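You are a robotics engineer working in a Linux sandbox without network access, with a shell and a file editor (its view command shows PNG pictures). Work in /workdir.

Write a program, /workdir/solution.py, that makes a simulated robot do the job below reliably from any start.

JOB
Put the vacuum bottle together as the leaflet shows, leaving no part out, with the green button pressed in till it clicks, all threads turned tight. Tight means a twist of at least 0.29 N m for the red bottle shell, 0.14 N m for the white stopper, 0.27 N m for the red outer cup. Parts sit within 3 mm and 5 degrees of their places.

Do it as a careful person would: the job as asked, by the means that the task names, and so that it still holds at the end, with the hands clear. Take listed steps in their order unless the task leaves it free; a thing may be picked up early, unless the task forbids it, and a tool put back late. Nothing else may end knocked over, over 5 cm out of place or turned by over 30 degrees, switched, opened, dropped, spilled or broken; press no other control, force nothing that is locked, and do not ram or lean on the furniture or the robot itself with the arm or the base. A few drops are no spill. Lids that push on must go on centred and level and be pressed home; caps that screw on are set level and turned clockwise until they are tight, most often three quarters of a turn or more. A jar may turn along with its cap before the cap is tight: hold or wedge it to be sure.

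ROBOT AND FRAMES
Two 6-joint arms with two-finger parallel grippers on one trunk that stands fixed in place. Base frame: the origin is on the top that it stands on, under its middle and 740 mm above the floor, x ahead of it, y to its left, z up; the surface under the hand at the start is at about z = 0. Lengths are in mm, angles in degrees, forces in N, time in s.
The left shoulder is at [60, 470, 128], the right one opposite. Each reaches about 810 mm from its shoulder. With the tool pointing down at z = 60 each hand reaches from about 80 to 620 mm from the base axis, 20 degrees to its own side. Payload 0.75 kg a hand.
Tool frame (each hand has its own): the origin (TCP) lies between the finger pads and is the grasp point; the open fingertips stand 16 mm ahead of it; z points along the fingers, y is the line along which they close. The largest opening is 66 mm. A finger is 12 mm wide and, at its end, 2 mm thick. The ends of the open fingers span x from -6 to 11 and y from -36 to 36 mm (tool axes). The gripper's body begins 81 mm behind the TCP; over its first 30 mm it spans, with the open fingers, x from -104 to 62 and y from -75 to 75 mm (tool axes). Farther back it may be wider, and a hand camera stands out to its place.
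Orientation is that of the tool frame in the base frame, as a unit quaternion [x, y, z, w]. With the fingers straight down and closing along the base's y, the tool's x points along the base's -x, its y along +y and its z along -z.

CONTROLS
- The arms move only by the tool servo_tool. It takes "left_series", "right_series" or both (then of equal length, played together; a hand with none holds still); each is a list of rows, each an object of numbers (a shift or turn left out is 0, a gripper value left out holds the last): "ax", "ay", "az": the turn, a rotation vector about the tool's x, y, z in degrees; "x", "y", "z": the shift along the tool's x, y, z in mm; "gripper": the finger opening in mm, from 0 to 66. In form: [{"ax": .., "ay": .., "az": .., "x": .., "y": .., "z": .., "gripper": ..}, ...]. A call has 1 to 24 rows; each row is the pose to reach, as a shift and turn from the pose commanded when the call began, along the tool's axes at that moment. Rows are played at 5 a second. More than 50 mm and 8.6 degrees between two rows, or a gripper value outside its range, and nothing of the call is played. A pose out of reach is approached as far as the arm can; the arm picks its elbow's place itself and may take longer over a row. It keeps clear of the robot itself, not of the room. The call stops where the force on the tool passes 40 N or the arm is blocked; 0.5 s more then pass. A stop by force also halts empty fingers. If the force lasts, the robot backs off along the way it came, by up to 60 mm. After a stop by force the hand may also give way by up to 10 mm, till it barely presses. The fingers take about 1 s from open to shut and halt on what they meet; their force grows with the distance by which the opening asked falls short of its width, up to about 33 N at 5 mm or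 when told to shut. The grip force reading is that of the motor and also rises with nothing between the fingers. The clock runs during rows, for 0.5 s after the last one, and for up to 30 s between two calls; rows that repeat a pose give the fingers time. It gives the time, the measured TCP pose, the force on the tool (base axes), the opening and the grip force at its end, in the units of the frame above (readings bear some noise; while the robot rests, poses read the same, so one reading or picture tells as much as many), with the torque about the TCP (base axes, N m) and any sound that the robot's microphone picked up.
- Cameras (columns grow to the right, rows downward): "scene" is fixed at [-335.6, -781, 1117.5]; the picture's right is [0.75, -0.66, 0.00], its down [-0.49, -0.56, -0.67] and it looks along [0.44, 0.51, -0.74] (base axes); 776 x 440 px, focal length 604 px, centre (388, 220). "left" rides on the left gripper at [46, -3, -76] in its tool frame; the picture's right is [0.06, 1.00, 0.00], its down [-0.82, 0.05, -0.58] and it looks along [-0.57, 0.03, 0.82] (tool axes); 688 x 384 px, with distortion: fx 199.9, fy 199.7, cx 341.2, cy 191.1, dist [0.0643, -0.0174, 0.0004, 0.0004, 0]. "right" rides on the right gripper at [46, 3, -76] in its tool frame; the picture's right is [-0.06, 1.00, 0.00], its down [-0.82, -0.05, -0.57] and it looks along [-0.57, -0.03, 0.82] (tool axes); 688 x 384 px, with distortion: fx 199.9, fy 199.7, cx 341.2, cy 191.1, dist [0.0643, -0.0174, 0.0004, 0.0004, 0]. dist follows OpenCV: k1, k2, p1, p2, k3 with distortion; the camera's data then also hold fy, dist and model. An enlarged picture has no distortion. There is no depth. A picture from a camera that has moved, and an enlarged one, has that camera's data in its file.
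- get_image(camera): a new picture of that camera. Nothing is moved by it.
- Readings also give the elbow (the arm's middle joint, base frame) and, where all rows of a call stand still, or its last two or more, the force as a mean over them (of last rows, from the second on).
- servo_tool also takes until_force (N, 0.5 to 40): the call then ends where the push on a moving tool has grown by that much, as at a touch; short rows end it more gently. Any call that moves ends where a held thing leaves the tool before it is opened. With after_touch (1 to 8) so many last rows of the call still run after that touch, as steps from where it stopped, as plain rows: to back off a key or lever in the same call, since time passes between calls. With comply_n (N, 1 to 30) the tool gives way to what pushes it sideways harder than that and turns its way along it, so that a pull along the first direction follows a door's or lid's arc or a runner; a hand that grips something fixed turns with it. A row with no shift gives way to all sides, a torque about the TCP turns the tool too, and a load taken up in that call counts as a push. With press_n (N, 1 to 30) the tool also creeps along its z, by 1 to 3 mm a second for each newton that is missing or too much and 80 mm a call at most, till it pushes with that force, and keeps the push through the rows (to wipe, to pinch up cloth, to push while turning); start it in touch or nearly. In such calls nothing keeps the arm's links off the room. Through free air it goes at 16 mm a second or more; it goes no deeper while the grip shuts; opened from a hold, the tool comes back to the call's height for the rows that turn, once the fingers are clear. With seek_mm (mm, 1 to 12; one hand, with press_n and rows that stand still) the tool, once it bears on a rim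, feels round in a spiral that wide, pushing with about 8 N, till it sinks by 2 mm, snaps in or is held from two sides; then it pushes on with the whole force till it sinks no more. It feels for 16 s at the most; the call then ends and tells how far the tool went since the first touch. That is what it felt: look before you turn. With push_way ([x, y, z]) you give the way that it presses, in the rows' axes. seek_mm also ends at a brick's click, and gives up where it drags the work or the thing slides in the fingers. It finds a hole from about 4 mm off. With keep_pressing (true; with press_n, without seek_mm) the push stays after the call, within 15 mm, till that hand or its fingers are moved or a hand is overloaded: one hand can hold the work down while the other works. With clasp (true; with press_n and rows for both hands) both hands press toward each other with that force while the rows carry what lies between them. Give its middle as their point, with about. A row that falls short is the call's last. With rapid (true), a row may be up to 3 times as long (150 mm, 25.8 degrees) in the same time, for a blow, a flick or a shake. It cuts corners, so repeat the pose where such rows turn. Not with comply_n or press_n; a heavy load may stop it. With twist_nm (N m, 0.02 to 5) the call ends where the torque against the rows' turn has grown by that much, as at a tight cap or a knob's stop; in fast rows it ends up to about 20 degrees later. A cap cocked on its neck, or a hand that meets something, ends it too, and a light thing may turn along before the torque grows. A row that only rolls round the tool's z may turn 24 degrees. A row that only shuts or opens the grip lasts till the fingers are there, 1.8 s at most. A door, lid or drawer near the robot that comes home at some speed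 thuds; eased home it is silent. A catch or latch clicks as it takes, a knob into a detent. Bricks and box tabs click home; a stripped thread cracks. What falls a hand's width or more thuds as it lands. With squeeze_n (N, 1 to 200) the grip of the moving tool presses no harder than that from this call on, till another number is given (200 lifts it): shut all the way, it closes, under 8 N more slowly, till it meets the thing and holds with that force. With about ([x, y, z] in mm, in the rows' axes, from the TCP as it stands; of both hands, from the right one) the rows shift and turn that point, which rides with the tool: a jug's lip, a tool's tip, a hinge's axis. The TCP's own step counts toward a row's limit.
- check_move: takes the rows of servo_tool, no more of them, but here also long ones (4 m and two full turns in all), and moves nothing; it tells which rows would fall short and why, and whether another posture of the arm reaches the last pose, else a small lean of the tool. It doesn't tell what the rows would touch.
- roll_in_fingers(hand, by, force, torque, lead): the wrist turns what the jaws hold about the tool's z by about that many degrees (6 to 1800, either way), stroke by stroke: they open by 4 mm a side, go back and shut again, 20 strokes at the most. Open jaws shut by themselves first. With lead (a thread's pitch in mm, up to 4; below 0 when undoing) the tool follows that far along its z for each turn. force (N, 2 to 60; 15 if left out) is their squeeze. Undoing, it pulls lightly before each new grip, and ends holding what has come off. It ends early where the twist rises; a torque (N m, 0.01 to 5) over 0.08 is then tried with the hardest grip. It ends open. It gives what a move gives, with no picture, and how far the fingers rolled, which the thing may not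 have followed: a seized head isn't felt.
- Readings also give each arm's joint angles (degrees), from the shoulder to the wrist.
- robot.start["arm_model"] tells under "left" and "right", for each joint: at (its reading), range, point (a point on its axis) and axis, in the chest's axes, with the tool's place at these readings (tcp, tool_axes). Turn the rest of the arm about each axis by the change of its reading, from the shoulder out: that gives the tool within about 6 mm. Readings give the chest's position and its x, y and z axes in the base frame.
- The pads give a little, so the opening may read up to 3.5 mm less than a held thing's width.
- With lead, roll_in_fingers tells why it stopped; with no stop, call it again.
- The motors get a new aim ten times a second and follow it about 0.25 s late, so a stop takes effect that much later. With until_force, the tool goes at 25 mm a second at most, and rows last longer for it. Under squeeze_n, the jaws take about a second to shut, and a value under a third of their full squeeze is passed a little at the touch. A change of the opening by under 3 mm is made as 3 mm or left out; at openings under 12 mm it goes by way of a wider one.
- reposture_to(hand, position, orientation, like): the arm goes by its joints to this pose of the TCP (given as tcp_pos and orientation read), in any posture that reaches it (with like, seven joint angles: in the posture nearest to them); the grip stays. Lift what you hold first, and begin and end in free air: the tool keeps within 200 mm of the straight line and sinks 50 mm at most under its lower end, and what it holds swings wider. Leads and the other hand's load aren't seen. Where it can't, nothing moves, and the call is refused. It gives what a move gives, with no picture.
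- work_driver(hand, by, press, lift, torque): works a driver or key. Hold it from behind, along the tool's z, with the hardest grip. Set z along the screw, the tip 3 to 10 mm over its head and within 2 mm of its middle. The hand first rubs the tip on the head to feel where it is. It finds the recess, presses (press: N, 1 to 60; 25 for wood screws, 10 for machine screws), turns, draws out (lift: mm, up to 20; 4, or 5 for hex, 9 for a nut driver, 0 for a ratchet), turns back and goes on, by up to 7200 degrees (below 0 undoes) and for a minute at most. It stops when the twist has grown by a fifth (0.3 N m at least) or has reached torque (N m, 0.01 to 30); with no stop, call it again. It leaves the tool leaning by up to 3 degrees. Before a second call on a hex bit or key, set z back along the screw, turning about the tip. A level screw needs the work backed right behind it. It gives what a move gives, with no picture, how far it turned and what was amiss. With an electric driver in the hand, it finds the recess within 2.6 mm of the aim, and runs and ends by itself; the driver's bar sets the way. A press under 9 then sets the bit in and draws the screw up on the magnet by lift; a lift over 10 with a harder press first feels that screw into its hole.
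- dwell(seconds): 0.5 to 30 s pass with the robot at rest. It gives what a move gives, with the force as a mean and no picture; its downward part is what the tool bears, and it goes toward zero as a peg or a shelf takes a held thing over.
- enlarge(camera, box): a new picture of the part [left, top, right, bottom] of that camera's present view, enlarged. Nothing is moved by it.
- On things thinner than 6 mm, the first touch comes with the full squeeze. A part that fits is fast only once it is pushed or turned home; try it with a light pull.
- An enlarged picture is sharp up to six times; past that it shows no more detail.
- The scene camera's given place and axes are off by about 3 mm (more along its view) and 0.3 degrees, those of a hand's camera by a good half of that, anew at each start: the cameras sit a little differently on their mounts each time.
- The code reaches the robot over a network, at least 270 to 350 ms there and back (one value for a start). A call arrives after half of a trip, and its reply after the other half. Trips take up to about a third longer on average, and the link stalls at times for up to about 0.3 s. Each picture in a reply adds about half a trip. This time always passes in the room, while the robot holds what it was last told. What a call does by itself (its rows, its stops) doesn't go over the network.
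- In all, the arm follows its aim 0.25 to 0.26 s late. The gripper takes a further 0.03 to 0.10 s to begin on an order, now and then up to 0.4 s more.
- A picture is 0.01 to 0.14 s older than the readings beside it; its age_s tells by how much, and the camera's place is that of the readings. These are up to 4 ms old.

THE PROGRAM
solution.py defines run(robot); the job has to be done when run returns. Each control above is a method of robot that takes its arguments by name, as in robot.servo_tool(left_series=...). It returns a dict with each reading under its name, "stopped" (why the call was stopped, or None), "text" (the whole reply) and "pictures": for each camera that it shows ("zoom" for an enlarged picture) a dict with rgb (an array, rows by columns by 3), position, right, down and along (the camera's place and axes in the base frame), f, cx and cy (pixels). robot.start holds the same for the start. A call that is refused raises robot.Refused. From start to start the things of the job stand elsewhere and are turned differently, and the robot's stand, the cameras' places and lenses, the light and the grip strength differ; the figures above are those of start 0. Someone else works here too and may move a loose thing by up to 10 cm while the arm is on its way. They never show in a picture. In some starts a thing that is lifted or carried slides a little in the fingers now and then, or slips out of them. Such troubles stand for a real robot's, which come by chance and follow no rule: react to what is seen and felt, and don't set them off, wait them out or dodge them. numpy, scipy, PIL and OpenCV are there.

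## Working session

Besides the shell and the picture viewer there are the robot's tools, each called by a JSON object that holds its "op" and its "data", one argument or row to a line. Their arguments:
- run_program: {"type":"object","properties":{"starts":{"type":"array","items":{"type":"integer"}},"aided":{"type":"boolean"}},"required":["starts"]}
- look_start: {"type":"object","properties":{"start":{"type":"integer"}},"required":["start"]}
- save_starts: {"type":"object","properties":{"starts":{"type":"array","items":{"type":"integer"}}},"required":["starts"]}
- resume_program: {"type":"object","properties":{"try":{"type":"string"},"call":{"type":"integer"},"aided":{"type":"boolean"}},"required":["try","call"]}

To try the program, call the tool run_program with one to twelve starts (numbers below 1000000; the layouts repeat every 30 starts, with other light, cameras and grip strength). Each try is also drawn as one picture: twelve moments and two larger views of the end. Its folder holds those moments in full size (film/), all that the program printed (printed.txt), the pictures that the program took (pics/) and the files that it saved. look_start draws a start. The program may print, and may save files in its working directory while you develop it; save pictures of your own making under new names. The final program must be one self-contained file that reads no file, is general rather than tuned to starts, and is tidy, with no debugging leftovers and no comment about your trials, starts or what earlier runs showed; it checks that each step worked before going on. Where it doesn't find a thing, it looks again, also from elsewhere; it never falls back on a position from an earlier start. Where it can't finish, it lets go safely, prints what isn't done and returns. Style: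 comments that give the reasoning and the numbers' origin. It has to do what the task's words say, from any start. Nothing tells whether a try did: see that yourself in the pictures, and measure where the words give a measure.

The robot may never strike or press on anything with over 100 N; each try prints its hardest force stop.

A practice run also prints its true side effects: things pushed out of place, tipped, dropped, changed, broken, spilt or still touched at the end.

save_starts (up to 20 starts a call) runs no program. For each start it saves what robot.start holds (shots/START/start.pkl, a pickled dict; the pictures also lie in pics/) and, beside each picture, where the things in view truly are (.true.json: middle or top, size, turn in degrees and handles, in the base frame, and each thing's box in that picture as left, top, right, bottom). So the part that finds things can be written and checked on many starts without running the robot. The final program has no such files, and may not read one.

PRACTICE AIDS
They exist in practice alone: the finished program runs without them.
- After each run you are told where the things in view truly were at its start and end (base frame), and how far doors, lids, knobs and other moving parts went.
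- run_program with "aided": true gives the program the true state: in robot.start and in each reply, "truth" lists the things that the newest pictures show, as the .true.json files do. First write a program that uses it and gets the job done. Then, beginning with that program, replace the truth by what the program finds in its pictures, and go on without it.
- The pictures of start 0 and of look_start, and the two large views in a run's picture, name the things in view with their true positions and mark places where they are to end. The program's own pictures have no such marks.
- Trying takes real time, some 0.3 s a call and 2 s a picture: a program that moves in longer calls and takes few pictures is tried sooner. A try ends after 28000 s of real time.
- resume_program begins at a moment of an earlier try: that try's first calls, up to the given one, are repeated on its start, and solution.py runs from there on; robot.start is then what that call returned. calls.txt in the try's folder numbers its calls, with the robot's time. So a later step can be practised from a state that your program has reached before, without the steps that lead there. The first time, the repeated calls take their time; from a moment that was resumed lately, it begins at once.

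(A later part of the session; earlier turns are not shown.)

View /tmp/a.png

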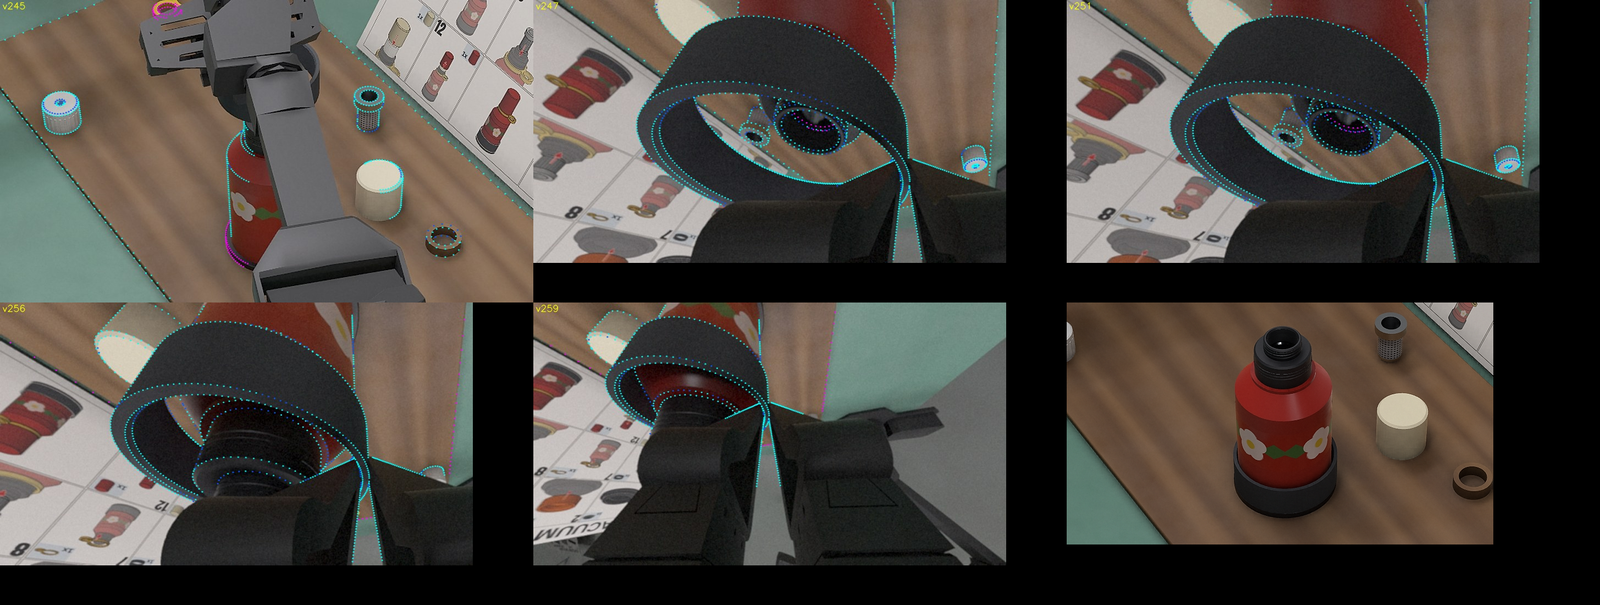

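```bash
cd /workdir && wc -l src/* dev/*.py && cat src/10_frames.py src/20_shapes.py
```

```text
    93 src/10_frames.py
   197 src/20_shapes.py
    96 src/30_arm.py
   166 src/40_view.py
   201 src/50_belief.py
   157 src/60_motion.py
   156 src/65_plan.py
    50 src/70_eyes.py
   220 src/80_job.py
    49 dev/base0.py
     4 dev/base1.py
    11 dev/build.py
    49 dev/camfit.py
    35 dev/fake.py
    58 dev/fing.py
   107 dev/geo.py
    97 dev/hooks.py
    62 dev/kin0.py
     7 dev/lay.py
    27 dev/lib.py
    11 dev/mont.py
     6 dev/resume.py
    13 dev/seed.py
    87 dev/vis0.py
     5 dev/x1.py
    16 dev/x2.py
    19 dev/x3.py
  1999 total
"""Puts the vacuum bottle together in the order of its leaflet.

The arms are soft and their readings are a few degrees off, so nothing is done by readings alone.
The outlines of known shapes are fitted to the pictures, and one Kalman filter turns these fits
into the places of the parts, the cameras and the hands. Lengths are in mm, angles in radians.
"""
import itertools

import cv2
import numpy as np
from scipy.spatial import ConvexHull

DEG = np.pi / 180
EX, EY, EZ = np.eye(3)


class Setback(Exception):
    """A move did not have its effect; the step is taken up again after a new look."""


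# ---------------------------------------------------------------------------------------------
# Frames: a pose is a 4 x 4 matrix, a twist is (shift, rotation vector).

def length(v):
    return np.linalg.norm(v, axis=-1)


def unit(v):
    return v / np.maximum(length(v), 1e-12)[..., None]


def cross_matrix(v):
    return np.array([[0, -v[2], v[1]], [v[2], 0, -v[0]], [-v[1], v[0], 0]])


def angle_between(a, b):
    return np.arccos(np.clip(unit(a) @ unit(b), -1, 1))


def shift(offset):
    pose = np.eye(4)
    pose[:3, 3] = offset
    return pose


def turn(vector, about=None):
    pose = np.eye(4)
    pose[:3, :3] = cv2.Rodrigues(np.array(vector, float))[0]
    if about is not None:
        pose[:3, 3] = about - pose[:3, :3] @ about
    return pose


def swing(a, b, about=None):
    """The shortest turn that takes direction a to direction b."""
    axis = np.cross(a, b)
    return turn((unit(axis) if length(axis) > 1e-9 else EY) * angle_between(a, b), about)


def inverse(pose):
    result = np.eye(4)
    result[:3, :3] = pose[:3, :3].T
    result[:3, 3] = -pose[:3, 3] @ pose[:3, :3]
    return result


def carry(pose, points):
    return points @ pose[:3, :3].T + pose[:3, 3]


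def twisted(pose, twist, point):
    """The pose after a twist about one of its own points; the twist is in the outer axes."""
    return shift(twist[:3]) @ turn(twist[3:], carry(pose, point)) @ pose


def twist_between(a, b, point=np.zeros(3)):
    """The twist that takes pose a to pose b: the inverse of twisted()."""
    m = b[:3, :3] @ a[:3, :3].T
    sine = np.array([m[2, 1] - m[1, 2], m[0, 2] - m[2, 0], m[1, 0] - m[0, 1]]) / 2
    angle = np.arctan2(length(sine), (np.trace(m) - 1) / 2)
    return np.r_[carry(b, point) - carry(a, point), unit(sine) * angle]


def transfer(rotation, point):
    """Matrix that gives a twist about another point and in other axes."""
    matrix = np.kron(np.eye(2), rotation.T)
    matrix[:3, 3:] = -rotation.T @ cross_matrix(point)
    return matrix


def spread(shifts, turns):
    """Covariance of a pose from standard deviations in mm and degrees."""
    return np.diag(np.r_[np.broadcast_to(shifts, 3), np.broadcast_to(turns, 3) * DEG] ** 2)
# ---------------------------------------------------------------------------------------------
# Shapes. Each solid tells where rays meet it, how far points are from it and where its edges lie.

class Turned:
    """A solid of revolution about z, from its counter-clockwise (radius, height) outline."""

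    MARGIN = 70  # distances are tabulated this far around the solid

    def __init__(self, outline, offset=(0, 0, 0)):
        self.outline = np.array(outline, float)
        self.offset = np.array(offset, float)
        self.sides = np.roll(self.outline, -1, 0) - self.outline
        self.normals = unit(self.sides[:, ::-1] * [1, -1])
        self.real = 2 * self.outline[:, 0] + self.sides[:, 0] > 0  # the axis is no surface
        self.table = None

    def pierce(self, eye, rays):
        """How far each ray goes until it meets the solid: every side is a piece of a cone."""
        eye = eye - self.offset
        start, side = self.outline[self.real], self.sides[self.real]
        rise = np.where(abs(side[:, 1]) < 1e-3, 1e-3, side[:, 1])
        slope = side[:, 0] / rise
        radius, growth = start[:, 0] + slope * (eye[2] - start[:, 1]), slope * rays[:, 2:]
        a = 1 - rays[:, 2:] ** 2 - growth ** 2
        b = (rays[:, :2] @ eye[:2])[:, None] - radius * growth
        square = b * b - a * (eye[:2] @ eye[:2] - radius ** 2)
        way = (np.multiply.outer([1, -1], np.sqrt(np.maximum(square, 0))) - b) / (a + 1e-12)
        share = (eye[2] + way * rays[:, 2:] - start[:, 1]) / rise
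        return np.where((square > 0) & (share >= 0) & (share <= 1) & (way > 0), way, np.inf).min((0, 2))

    def distance(self, points):
        if self.table is None:
            r, z = (self.outline.max(0) + [self.MARGIN, 2 * self.MARGIN]).astype(int)
            grid = np.stack(np.meshgrid(np.arange(2 * r), np.arange(2 * z), indexing='ij'), -1) / 2
            gap = grid[:, :, None] - [0, self.MARGIN] - self.outline[self.real]
            sides = self.sides[self.real]
            share = np.clip((gap * sides).sum(-1) / (sides ** 2).sum(-1), 0, 1)
            self.table = length(gap - share[..., None] * sides).min(-1)
            inside = np.zeros(self.table.shape, np.uint8)
            cv2.fillPoly(inside, [np.int32(np.round(2 * (self.outline[:, ::-1] + [self.MARGIN, 0])))], 1)
            self.table[inside > 0] *= -1
        points = points - self.offset
        cells = np.int32(2 * np.c_[length(points[:, :2]), points[:, 2] + self.MARGIN] + 0.5)
        return self.table[tuple(np.clip(cells, 0, np.array(self.table.shape) - 1).T)]

    def ring(self, radius, height, step):
        angles = np.linspace(0, 2 * np.pi, max(12, int(2 * np.pi * radius / step)), endpoint=False) + height
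        outward = np.c_[np.cos(angles), np.sin(angles), 0 * angles]
        return self.offset + radius * outward + height * EZ, outward[:, [1, 0, 2]] * [-1, 1, 0]

    def edges(self, eye, step):
        """Points and directions on the creases, and on the lines where the sight grazes a side."""
        eye = eye - self.offset
        found = []
        for i, (corner, side, normal) in enumerate(zip(self.outline, self.sides, self.normals)):
            if corner[0] > 0 and normal @ self.normals[i - 1] < np.cos(20 * DEG):
                found.append(self.ring(*corner, step))
            count = int(length(side) / step + 0.5)
            cosine = (normal @ corner - normal[1] * eye[2]) / (normal[0] * length(eye[:2]) + 1e-9)
            if count and normal[0] > 0.05 and abs(cosine) < 1:
                for angle in np.arctan2(eye[1], eye[0]) + np.arccos(cosine) * np.array([1, -1]):
                    plane = np.array([[np.cos(angle), np.sin(angle), 0], EZ])
                    line = corner + np.outer((np.arange(count) + 0.5) / count, side)
                    found.append((self.offset + line @ plane, np.tile(unit(side) @ plane, (count, 1))))
        return found

    def skin(self, step):
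        rings = [self.ring(*(corner + share * side), step)[0]
                 for corner, side in zip(self.outline[self.real], self.sides[self.real])
                 for share in np.linspace(0, 1, int(length(side) / step) + 1, endpoint=False)]
        return np.concatenate(rings)


class Block:
    """The convex hull of some corners; lines are the pairs of corners that show as edges."""

    def __init__(self, corners, lines=()):
        self.corners = np.array(corners, float)
        self.hull = ConvexHull(self.corners)
        self.planes = np.unique(self.hull.equations.round(5), axis=0)
        self.lines = lines

    def pierce(self, eye, rays):
        height, closing = self.planes @ np.r_[eye, 1], rays @ self.planes[:, :3].T + 1e-12
        way = -height / closing
        enter = np.where(closing < 0, way, -np.inf).max(1)
        leave = np.where(closing > 0, way, np.inf).min(1)
        return np.where((enter < leave) & (enter > 0), enter, np.inf)

    def distance(self, points):
        return (points @ self.planes[:, :3].T + self.planes[:, 3]).max(1)

    def line(self, pair, step):
        a, b = self.corners[list(pair)]
        count = int(length(b - a) / step) + 1
        return a + np.outer((np.arange(count) + 0.5) / count, b - a), np.tile(unit(b - a), (count, 1))

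    def edges(self, eye, step):
        return [self.line(pair, step) for pair in self.lines]

    def skin(self, step):
        pairs = {tuple(sorted(pair)) for face in self.hull.simplices for pair in itertools.combinations(face, 2)}
        return np.concatenate([self.corners] + [self.line(pair, step)[0] for pair in sorted(pairs)])


def box(xs, ys, zs, lines=()):
    return Block(list(itertools.product(xs, ys, zs)), lines)


def rod(radius, height, offset=(0, 0, 0)):
    return Turned([(0, 0), (radius, 0), (radius, height), (0, height)], offset)


def tube(inner, outer, height, offset=(0, 0, 0)):
    return Turned([(inner, 0), (outer, 0), (outer, height), (inner, height)], offset)


class Shape:
    """Solids that move as one."""

    def __init__(self, *solids, step=12):
        self.solids = solids
        self.skin = np.concatenate([solid.skin(step) for solid in solids])
        self.middle = (self.skin.min(0) + self.skin.max(0)) / 2
        self.reach = length(self.skin - self.middle).max() + 1

    def pierce(self, eye, rays):
        way = np.full(len(rays), np.inf)
        near = length(np.cross(rays, self.middle - eye)) < self.reach
        if near.any():
            way[near] = np.min([solid.pierce(eye, rays[near]) for solid in self.solids], 0)
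        return way

    def distance(self, points):
        gap = length(points - self.middle) - self.reach
        near = gap < Turned.MARGIN
        if near.any():
            gap[near] = np.min([solid.distance(points[near]) for solid in self.solids], 0)
        return gap

    def edges(self, eye, step):
        found = [edge for solid in self.solids for edge in solid.edges(eye, step)]
        return np.concatenate([edge[0] for edge in found]), np.concatenate([edge[1] for edge in found])


class Part(Shape):
    """A part of the bottle. Its frame lies in the middle of its underside, z along its axis."""

    def __init__(self, colour, seat, outline, *more):
        super().__init__(Turned(outline), *more, step=8)
        self.colour = colour
        self.seat = seat  # height of its underside over that of the foot, once in place
        self.radius, self.height = np.max(outline, 0)
        self.centre = EZ * self.height / 2


# The outlines were measured in enlarged pictures of the parts; the order is the leaflet's.
PARTS = {
    'foot': Part('dark', 0, [(0, 0), (48, 0), (48, 8), (39.5, 8), (39.5, 16.8), (37.4, 20), (31.9, 20),
                             (29.9, 16.9), (29.9, 8), (0, 8)]),
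    'cushion': Part('orange', 8, [(0, 0), (27, 0), (29, 1.9), (29, 24), (23.6, 24), (20.6, 19.4),
                                  (20.6, 10), (0, 10)]),
    'liner': Part('mirror', 18, [(0, 0), (18, 0), (20.2, 2), (20.2, 17), (35, 28.3), (35, 96.3), (21.2, 118.4),
                                 (21.2, 123.4), (16.4, 123.4), (16.4, 143.5), (15.2, 145), (14.3, 145),
                                 (13.2, 143), (13.2, 100), (0, 100)]),
    'gasket': Part('white', 141.4, [(18, 0), (21, 0), (21, 11), (18, 11), (16.9, 9.4), (16.9, 1.4)]),
    'shell': Part('red', 8, [(41.1, 0), (43, 0), (43, 114.6), (28.4, 136), (24.9, 136), (24.9, 160), (16.6, 160),
                             (16.6, 171.2), (16, 172), (13.2, 172), (13.2, 157), (22, 157), (22, 138),
                             (39.7, 114), (39.7, 2)]),
    'bumper': Part('dark', 8, [(44.9, 0), (48, 0), (48, 30), (44.9, 30), (44, 27.7), (44, 0.9)]),
    'ring': Part('yellow', 146, [(26.5, 0), (31, 0), (31, 8), (26.5, 8)], tube(11, 17, 6, (44, 0, 1))),
    'strainer': Part('metal', 146, [(0, 0), (11, 0), (11.8, 0.7), (11.8, 34), (16, 34), (16, 43), (9.6, 43),
                                    (9.6, 3), (0, 3)]),
    'stopper': Part('white', 168, [(17.5, 0), (20, 0), (20, 27.3), (18.4, 29), (5.5, 29), (4.3, 26.8),
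                                   (4.3, 23), (0, 23), (0, 21), (17.5, 21)]),
    'button': Part('green', 192, [(0, 0), (2.9, 0), (3.9, 0.8), (3.9, 5), (9, 5), (9, 12.7), (7.5, 14.5),
                                  (0, 14.5)]),
    'inner cup': Part('cream', 168, [(21.5, 0), (24, 0), (24, 41.8), (22, 44), (0, 44), (0, 41), (21.5, 41)]),
    'outer cup': Part('red', 154, [(26.5, 0), (29.5, 0), (29.5, 62.7), (27.6, 65), (0, 65), (0, 62), (26.5, 62)]),
}

# The work board, with its frame on the table under its middle, and the wooden nests on it.
BOARD_TOP = 8
BOARD_HALF = np.array([185, 450])
BOX_EDGES = [(a, a + bit) for a in range(8) for bit in (1, 2, 4) if not a & bit]
NESTS = Shape(tube(21, 27, 12, (-45, -170, BOARD_TOP)), tube(12.5, 17.5, 12, (85, -100, BOARD_TOP)),
              tube(5, 9, 4, (-65, -385, BOARD_TOP)))
BOARD = Shape(box((-185, 185), (-450, 450), (0, BOARD_TOP), BOX_EDGES), *NESTS.solids)

# What stands round the board, in its frame: the leaflet's stand (with 80 mm of play to either
# side), the cloth and the wall.
LEAFLET = Shape(Block([(x, y, z) for y in (-290, 290) for x, z in ((194, 0), (285, 268), (300, 268), (395, 0))]))
CLOTH = Shape(box((-175, 45), (-640, -475), (0, 75)))
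WALL = Shape(box((-900, 900), (680, 900), (0, 1200)), step=500)
# The camera mast rises from the base's origin and leans back.
MAST = Shape(rod(50, 60), Block([(x + lean, y, z) for x in (-30, 30) for y in (-30, 30)
                                 for lean, z in ((0, 0), (-100, 900))]), step=100)
```

```bash
cd /workdir && cat src/80_job.py && cat dev/x3.py && cat dev/hooks.py
```

```text
# ---------------------------------------------------------------------------------------------
# The job.

PARKED = {'left': np.array([-5, -35, 120, 0, 85, 0]) * DEG, 'right': np.array([-40, -35, 120, 0, 85, 0]) * DEG}
TIGHT = {'shell': 0.29, 'stopper': 0.14, 'outer cup': 0.27}


class Job:
    def __init__(self, robot):
        self.belief = Belief(robot.start)
        self.arms = Arms(robot, self.belief)
        self.eyes = Eyes(self.arms, self.belief)
        self.planner = Planner(self.belief)
        self.stack = ['foot']

    def go(self, side, joints, opening=None, held=None):
        stations = self.planner.route(side, joints, opening or self.belief.opening[side], held)
        if stations is None:
            raise Setback('no free way')
        self.arms.travel(side, stations, 0.8 if held else 1, opening=opening)

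    def park(self, side):
        if abs(self.belief.true_joints(side) - PARKED[side]).max() > 8 * DEG:
            self.go(side, PARKED[side])

    def seat(self, name):
        """Where a part belongs; the ring's eye points to the right, as in the leaflet's top view."""
        return shift(self.belief.locate('foot')[:3, 3] + EZ * PARTS[name].seat) @ turn(-EZ * np.pi / 2)

    def entry(self, name):
        """How far above its seat a part meets the top of the stack."""
        return max(PARTS[n].seat + PARTS[n].height for n in self.stack) - PARTS[name].seat

    def release_height(self, name):
        return {'bumper': 112, 'gasket': 17.6}.get(name, 0)

    def plan(self, name):
        best = (np.inf,)
        source = self.belief.locate(name)
        target = shift(EZ * self.release_height(name)) @ self.seat(name)
        rise = self.entry(name) - self.release_height(name) + 20
        grip = GRIPS[name]
        for side, tilt in itertools.product(SIDES, (0, 15, -15, 30, -30, 45, -45, 60, -60, 75, -75, 90, -90)):
            for reverse in (False, True) if any(grip.offset) else (False,):
                cost = (tilt / 30) ** 2 + 2 * (name in TIGHT and tilt != 0)
                base = grip.pose(tilt * DEG, reverse)
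                azimuths = [0] if name == 'ring' else ALL_ROUND
                if cost < best[0]:
                    more, grasp = self.planner.best_station(side, name, base, grip.opening, source, 40, azimuths)
                    cost += more
                if cost < best[0]:
                    cost += self.planner.best_station(side, name, base, grip.width + 6, target, rise, azimuths)[0]
                if cost < best[0]:
                    best = (cost, side, grip, grasp, tilt)
        log('PLAN', name, best[0], best[1:2], best[4:])
        return best

    def reach(self, name, side, grip, grasp):
        """Brings the open fingers round a part, with a look from afar and one from close by."""
        belief, arms = self.belief, self.arms
        self.park(other(side))
        self.go(side, joints_for(side, belief.locate(name) @ grasp @ shift(-EZ * BACK_OFF)), grip.opening)
        self.eyes.look(side)
        depth = max(0, 16 - carry(inverse(grasp), PARTS[name].skin)[:, 2].min())
        near = shift(-EZ * min(BACK_OFF, depth + 6))
        arms.line(side, belief.locate(name) @ grasp @ near)
        if name not in self.eyes.look(side, np.r_[self.eyes.skin(name), carry(belief.locate(side), FINGERTIP[None])], 2):
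            raise Setback('not seen')
        arms.settle(side, belief.locate(name) @ grasp @ near, tolerance=1, slack=3)
        arms.line(side, belief.locate(name) @ grasp, 8)
        arms.settle(side, belief.locate(name) @ grasp, tolerance=1, slack=1.2)

    def seize(self, name, side, grip):
        width = self.arms.grip(side, *np.arange(grip.opening, grip.shut, -3.1), grip.shut)
        log('GRIP', name, width)
        if not grip.width - 5 < width < grip.width + 3:
            raise Setback('the fingers did not close on it')
        self.belief.attach(name, side)
        self.belief.loosen(name, spread(1.5, 2))

    def pick(self, name, side, grip, grasp):
        self.reach(name, side, grip, grasp)
        self.seize(name, side, grip)
        self.arms.line(side, shift(EZ * 40) @ self.belief.locate(side), 8)
        self.eyes.look(side, self.eyes.skin(name), 2)

    def aligned(self, side, name, target, hand=None):
        """The hand's pose, near its present one, that puts the held part on the target's axis."""
        hand = self.belief.locate(side) if hand is None else hand
        part = hand @ self.belief.relative(name, side)
        if name == 'ring':
            return target @ inverse(part) @ hand
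        return shift(target[:3, 3] - part[:3, 3]) @ swing(part[:3, 2], target[:3, 2], part[:3, 3]) @ hand

    def bring(self, name, side, grip):
        belief = self.belief
        base = inverse(belief.relative(name, side))
        target = shift(EZ * self.release_height(name)) @ self.seat(name)
        rise = self.entry(name) - self.release_height(name) + 20
        cost, grasp = self.planner.best_station(side, name, base, grip.width + 6, target, rise, [0] if name == 'ring' else ALL_ROUND)
        log('HOVER', name, cost)
        self.go(side, joints_for(side, shift(EZ * rise) @ target @ grasp), held=name)
        belief.loosen(name, spread(1, 1.5))
        self.eyes.look(side)
        self.eyes.look('scene', self.eyes.skin(name, *self.stack))

    def hover(self, name, side, height):
        belief, arms = self.belief, self.arms
        for turn_number in range(4):
            goal = self.aligned(side, name, shift(EZ * height) @ self.seat(name))
            point = belief.relative(name, side)[:3, 3]
            miss = twist_between(belief.locate(side), goal, point)
            log('MISS', miss[:3], miss[3:] / DEG, 'sd', np.sqrt(np.diag(belief.doubt(name, 'foot')))[:3])
            arms.settle(side, goal, point, slack=2.5)
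            if turn_number and length(miss[:2]) < 1:
                break
            self.eyes.look(side, self.eyes.skin(name, *self.stack), 3)

    def height(self, name):
        return self.belief.locate(name)[2, 3] - self.seat(name)[2, 3]

    def lower(self, name, side, height, force=0):
        goal = self.aligned(side, name, shift(EZ * height) @ self.seat(name))
        path = self.arms.straight(side, goal, 4)
        path += path[-1:] * 2
        self.arms.follow(side, path, np.r_[np.zeros(len(path) - 2), force / 2, force], learn=False)
        log('LOWER', name, 'to', float(height), 'F', force, 'got', self.belief.locate(name)[:3, 3] - self.seat(name)[:3, 3])
        return self.height(name)

    def let_go(self, name, side, grip):
        belief = self.belief
        self.arms.follow(side, [belief.true_joints(side)], learn=False)
        self.arms.grip(side, grip.width + 3, grip.width + 6, grip.width + 10)
        belief.attach(name, 'foot')
        belief.loosen(name, spread(1.5, 2))
        belief.loosen('foot', spread((2, 2, 0), 0))
        self.arms.line(side, belief.locate(side) @ shift(-EZ * BACK_OFF))
        if name not in self.stack:
            self.stack.append(name)

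    def bear_down(self, side, pose, most, home):
        """Pushes the hand straight down from a pose, harder whenever it sticks, until it bears with
        the most force. Returns how far it sank; home is how far it is meant to."""
        arms, force, sunk = self.arms, 4, pose[2, 3] - self.belief.locate(side)[2, 3]
        while True:
            goal = shift(-EZ * (sunk + np.clip(home - sunk, 0, 3))) @ pose
            if arms.follow(side, [joints_for(side, goal)] * 2, force, learn=False):
                raise Setback('the push was stopped')
            before, sunk = sunk, pose[2, 3] - self.belief.locate(side)[2, 3]
            log('PUSH', force, 'sunk', sunk, 'off', (self.belief.locate(side) - pose)[:2, 3], 'F', arms.reply[side + '_force'])
            if sunk > home + 6 or force >= most and sunk - before < 0.7:
                return sunk
            if sunk - before < 1.5:
                force = min(most, force + 6)

    def press(self, name, opening, most):
        belief, arms = self.belief, self.arms
        best = (np.inf,)
        for side, tilt in itertools.product(SIDES, (0, 15, -15, 30, -30, 45, -45)):
            cost = (tilt / 20) ** 2
            if cost < best[0]:
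                more, grasp = self.planner.best_station(side, name, pressing_pose(EZ * PARTS[name].height, tilt * DEG), opening,
                                                        self.seat(name), self.height(name) + 30, ALL_ROUND)
                if cost + more < best[0]:
                    best = (cost + more, side, grasp, tilt)
        log('PRESS', name, best[0], best[1], best[3])
        _, side, grasp, _ = best

        def above(gap):
            return shift(belief.locate(name)[:3, 3] + EZ * gap) @ turn(-EZ * np.pi / 2) @ grasp

        self.park(other(side))
        self.go(side, joints_for(side, above(30)), opening)
        self.eyes.look(side)
        arms.line(side, above(5), 6)
        self.eyes.look(side, self.eyes.skin(name), 3)
        arms.settle(side, above(4), slack=2.5)
        start = above(0)
        arms.line(side, start, 3, learn=False)
        sunk = self.bear_down(side, start, most, self.height(name))
        arms.follow(side, [belief.true_joints(side)], learn=False)
        arms.line(side, shift(EZ * 30) @ start, 6)
        belief.put(name, shift(-EZ * sunk) @ belief.relative(name, 'foot'), spread((1, 1, 3), 3), 'foot')
        self.eyes.look(side, self.eyes.skin(name), 3)

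    def take_from_above(self, name):
        """Grips a part on the stack with the tool along its axis and the wrist wound back."""
        belief, grip = self.belief, GRIPS[name]
        side = min(SIDES, key=lambda s: length(belief.centre('foot') - SHOULDER[s]))
        belief.assume(name, 'foot', shift(belief.relative(name, 'foot')[:3, 3]) @ self.levelled(belief.relative(name, 'foot')), spread(50, 1))
        part = belief.locate(name)
        spin = joints_for(side, part @ grip.pose(0))[5]
        grasp = turn(EZ * (spin + 160 * DEG)) @ grip.pose(0)
        self.reach(name, side, grip, grasp)
        self.seize(name, side, grip)
        return side

    def levelled(self, pose):
        return swing(pose[:3, 2], EZ) @ shift(-pose[:3, 3]) @ pose

    def install(self, name):
        _, side, grip, grasp, _ = self.plan(name)
        self.pick(name, side, grip, grasp)
        self.bring(name, side, grip)
        for gate in GATES[name]:
            self.hover(name, side, gate + 5)
            self.lower(name, side, max(0, gate - 6))
        self.lower(name, side, self.release_height(name), 3)
        self.let_go(name, side, grip)
        self.eyes.look(side, self.eyes.skin(*self.stack), 2)
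        self.eyes.look('scene', self.eyes.skin(*self.stack))


GATES = {'cushion': [12], 'liner': [14], 'gasket': [21.6], 'shell': [155, 14], 'bumper': [172], 'ring': [34],
         'strainer': [34], 'stopper': [20], 'button': [5], 'inner cup': [38], 'outer cup': [58]}


def run(robot):
    job = Job(robot)
    experiment(job)
def tr(job, *names):
    job.eyes.picture('scene', job.eyes.skin('foot', *names))
    return [(n, Dev.fresh[TRUE_NAMES[n]]['centre'], Dev.fresh[TRUE_NAMES[n]]['yaw'], Dev.fresh[TRUE_NAMES[n]]['tilt']) for n in ('foot',) + names if TRUE_NAMES[n] in Dev.fresh]
def experiment(job):
    job.belief.put('shell', shift(EZ * 8), spread(.5, .3), 'foot')
    name = 'bumper'
    _, side, grip, grasp, _ = job.plan(name)
    job.pick(name, side, grip, grasp)
    log('INHAND', twist_between(inverse(grasp), job.belief.relative(name, side), PARTS[name].centre) / np.repeat([1, DEG], 3))
    job.bring(name, side, grip)
    job.hover(name, side, 170)
    job.hover(name, side, 124)
    checkpoint(job, 'over')
    job.lower(name, side, 105)
    job.eyes.look(side)
    job.let_go(name, side, grip)
    job.park(side)
    log(tr(job, 'bumper'))
    checkpoint(job, 'ring')
# ======================= development hooks =======================
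import pickle, time, json, base64, zlib
np.set_printoptions(precision=2, suppress=True, linewidth=220)
TRUE_NAMES = dict(zip(PARTS, ['bottle foot','orange cushion','bottle liner','white gasket','red bottle shell','grey bumper ring','yellow carrying ring','tea strainer','white stopper','green pouring button','cream inner cup','red outer cup']))
class Dev:
    f = None; calls = 0; data = []; truth = {}; fresh = {}; t = 0; marks = []; snap = True
def log(*a):
    if Dev.f is None: Dev.f = open('log.txt', 'w', buffering=1)
    print(f'[{Dev.calls} {Dev.t:.0f}s]', *[f'{x:.2f}' if isinstance(x, float) else x for x in a], file=Dev.f)
def _wrap(cls, name):
    def deco(fn):
        old = getattr(cls, name)
        setattr(cls, name, lambda self, *a, **k: fn(old, self, *a, **k))
    return deco
@_wrap(Arms, 'call')
def _(old, self, control, **k):
    try: r = old(self, control, **k)
    except Exception as e:
        Dev.calls += 1; log('REFUSED', control, e); raise
    Dev.calls += 1; Dev.t = r.get('time', Dev.t)
    if 'truth' in r and r.get('pictures'):
        Dev.fresh = {t['name']: t for t in r['truth']}; Dev.truth.update(Dev.fresh)
    Dev.data.append(dict(n=Dev.calls, control=control, args=k, aim=dict(self.aim), q=dict(self.belief.joints), err=self.belief.offsets.copy(),
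                         r={a: b for a, b in r.items() if a != 'pictures'}))
    extra = [l for l in r['text'].split('\n') if not l.startswith(('left', 'right', 'chest', 'time')) and l.strip()]
    if control != 'enlarge':
        side = k.get('hand') or ('left' if 'left_series' in k else 'right')
        log('  .', control[:5], side[0], len(k.get(side + '_series', [])), 'tcp', self.belief.locate(side)[:3, 3].round(1), 'lag', (self.aim[side] - self.belief.joints[side]) / DEG,
            'F', r[side + '_force'], 'M', r[side + '_wrist_torque'], 'w', r[side + '_width'], r[side + '_finger_force'], r['stopped'] or '', ' | '.join(extra)[:400])
    return r
def true_error(belief, name):
    t = Dev.fresh.get(TRUE_NAMES.get(name))
    if not t or not belief.knows(name): return ''
    T = belief.locate(name); c = carry(T, PARTS[name].middle if name == 'ring' else PARTS[name].centre)
    return f"err{(c - t['centre']).round(1)} tilt {angle_between(T[:3, 2], EZ) / DEG:.1f}/{t['tilt']}"
@_wrap(Belief, 'match')
def _(old, self, view, name, *a, **k):
    m = old(self, view, name, *a, **k); m.name = name; m.taken = False
    if m.quality:
        m.jump = twist_between(self.relative(name, view.camera), m.pose, self.pivot(name)); Dev.marks.append(m)
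    return m
@_wrap(Belief, 'accept')
def _(old, self, view, name, m):
    m.taken = True; old(self, view, name, m)
def draw(view, marks, path):
    im = np.ascontiguousarray(cv2.resize((255 * (view.rgb / 255.) ** .75).astype(np.uint8), None, fx=1.25, fy=1.25, interpolation=cv2.INTER_CUBIC)[..., ::-1])
    for m in marks:
        for u, s in zip(view.project(m.edges.points), m.support):
            cv2.circle(im, tuple((((u + .5) * 1.25 - .5) * 16).astype(int)), 13, ((255, 255, 0) if s > .4 else (255, 90, 0)) if m.taken else (255, 0, 255), -1, cv2.LINE_AA, 4)
    cv2.putText(im, path.split('.')[0], (4, 16), 0, .55, (0, 255, 255), 1, cv2.LINE_AA)
    cv2.imwrite(path, im, [cv2.IMWRITE_JPEG_QUALITY, 88])
def state_of(b):
    return dict(offsets=b.offsets.copy(), covariance=b.covariance.copy(), joints=dict(b.joints), opening=dict(b.opening), bodies={n: (o.parent, o.pose) for n, o in b.bodies.items()})
def restore(b, s):
    b.offsets, b.covariance, b.joints, b.opening = s['offsets'].copy(), s['covariance'].copy(), dict(s['joints']), dict(s['opening'])
    for n, (p, T) in s['bodies'].items(): b.bodies[n].parent, b.bodies[n].pose = p, T
@_wrap(Eyes, 'update')
def _(old, self, view, *a, **k):
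    Dev.marks = []
    if Dev.snap: pickle.dump(dict(state=state_of(self.belief), camera=view.camera, truth=Dev.fresh), open(f's{Dev.calls:03d}.pkl', 'wb'))
    out = old(self, view, *a, **k)
    log('LOOK', view.camera, f'f{view.focal:.0f}')
    for m in Dev.marks:
        log('     ', '+' if m.taken else '-', f'{m.name:10s} q{m.quality:.2f} vis{m.share:.2f} n{len(m.edges)} sur{m.surprise:.1f} jump', m.jump[:3].round(1), (m.jump[3:] / DEG).round(1), true_error(self.belief, m.name))
    for side in SIDES:
        if view.camera.startswith(side): log('      joints', self.belief.offsets[self.belief.errors[side]] / DEG)
    draw(view, Dev.marks, f'v{Dev.calls:03d}.jpg')
    return out
def true_pose(name):
    t = Dev.truth[TRUE_NAMES[name]]; P = PARTS[name]
    T = turn(EZ * t['yaw'] * DEG) @ turn(EY * (t['tilt'] * DEG if t['tilt'] in (90, 180) else 0))
    return shift(np.array(t['centre'])) @ T @ shift(-(P.middle if name == 'ring' else P.centre))
def checkpoint(job, tag):
    a = job.arms
    pickle.dump(dict(state=state_of(job.belief), mounts=job.belief.mounts, aim=a.aim, bias=a.bias, adrift=a.adrift, calls=Dev.calls, truth=Dev.truth,
                     lenses={c: (v.focal, v.centre, v.size) for c, v in job.eyes.lenses.items()},
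                     job={k: v for k, v in vars(job).items() if k not in ('belief', 'arms', 'eyes', 'planner')}), open(f'ck_{tag}.pkl', 'wb'))
    log('CHECKPOINT', tag)
def resumed(robot):
    c = pickle.loads(zlib.decompress(base64.b64decode(RESUME)))
    robot.start['pictures'] = {k: dict(rgb=np.zeros((s[1], s[0], 3), np.uint8), f=f, cx=m[0] + .5, cy=m[1] + .5, position=[0, 0, 0], right=EX, down=EY, along=EZ) for k, (f, m, s) in c['lenses'].items()}
    for side in SIDES:
        q = c['state']['joints'][side]
        robot.start.setdefault(side + '_joint angles', list(np.insert(q / DEG * READING_SIGN[side], 2, 0))); robot.start.setdefault(side + '_tcp_pos', tool_pose(side, q)[:3, 3]); robot.start.setdefault(side + '_width', 0)
    job = Job(robot); a = job.arms
    restore(job.belief, c['state']); job.belief.mounts = c['mounts']; a.aim, a.bias, a.adrift = c['aim'], c['bias'], c['adrift']
    vars(job).update(c['job']); Dev.calls = c['calls']; Dev.truth = c['truth']
    return job
_run = run
def run(robot):
    if 'truth' in robot.start: Dev.truth = {t['name']: t for t in robot.start['truth']}
    t0 = time.process_time()
    try: experiment(resumed(robot)) if 'RESUME' in globals() else _run(robot)
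    except Exception:
        import traceback; log(traceback.format_exc()); print(traceback.format_exc()[-200:])
    finally:
        log('END cpu', time.process_time() - t0); pickle.dump(Dev.data, open('data.pkl', 'wb'))
```

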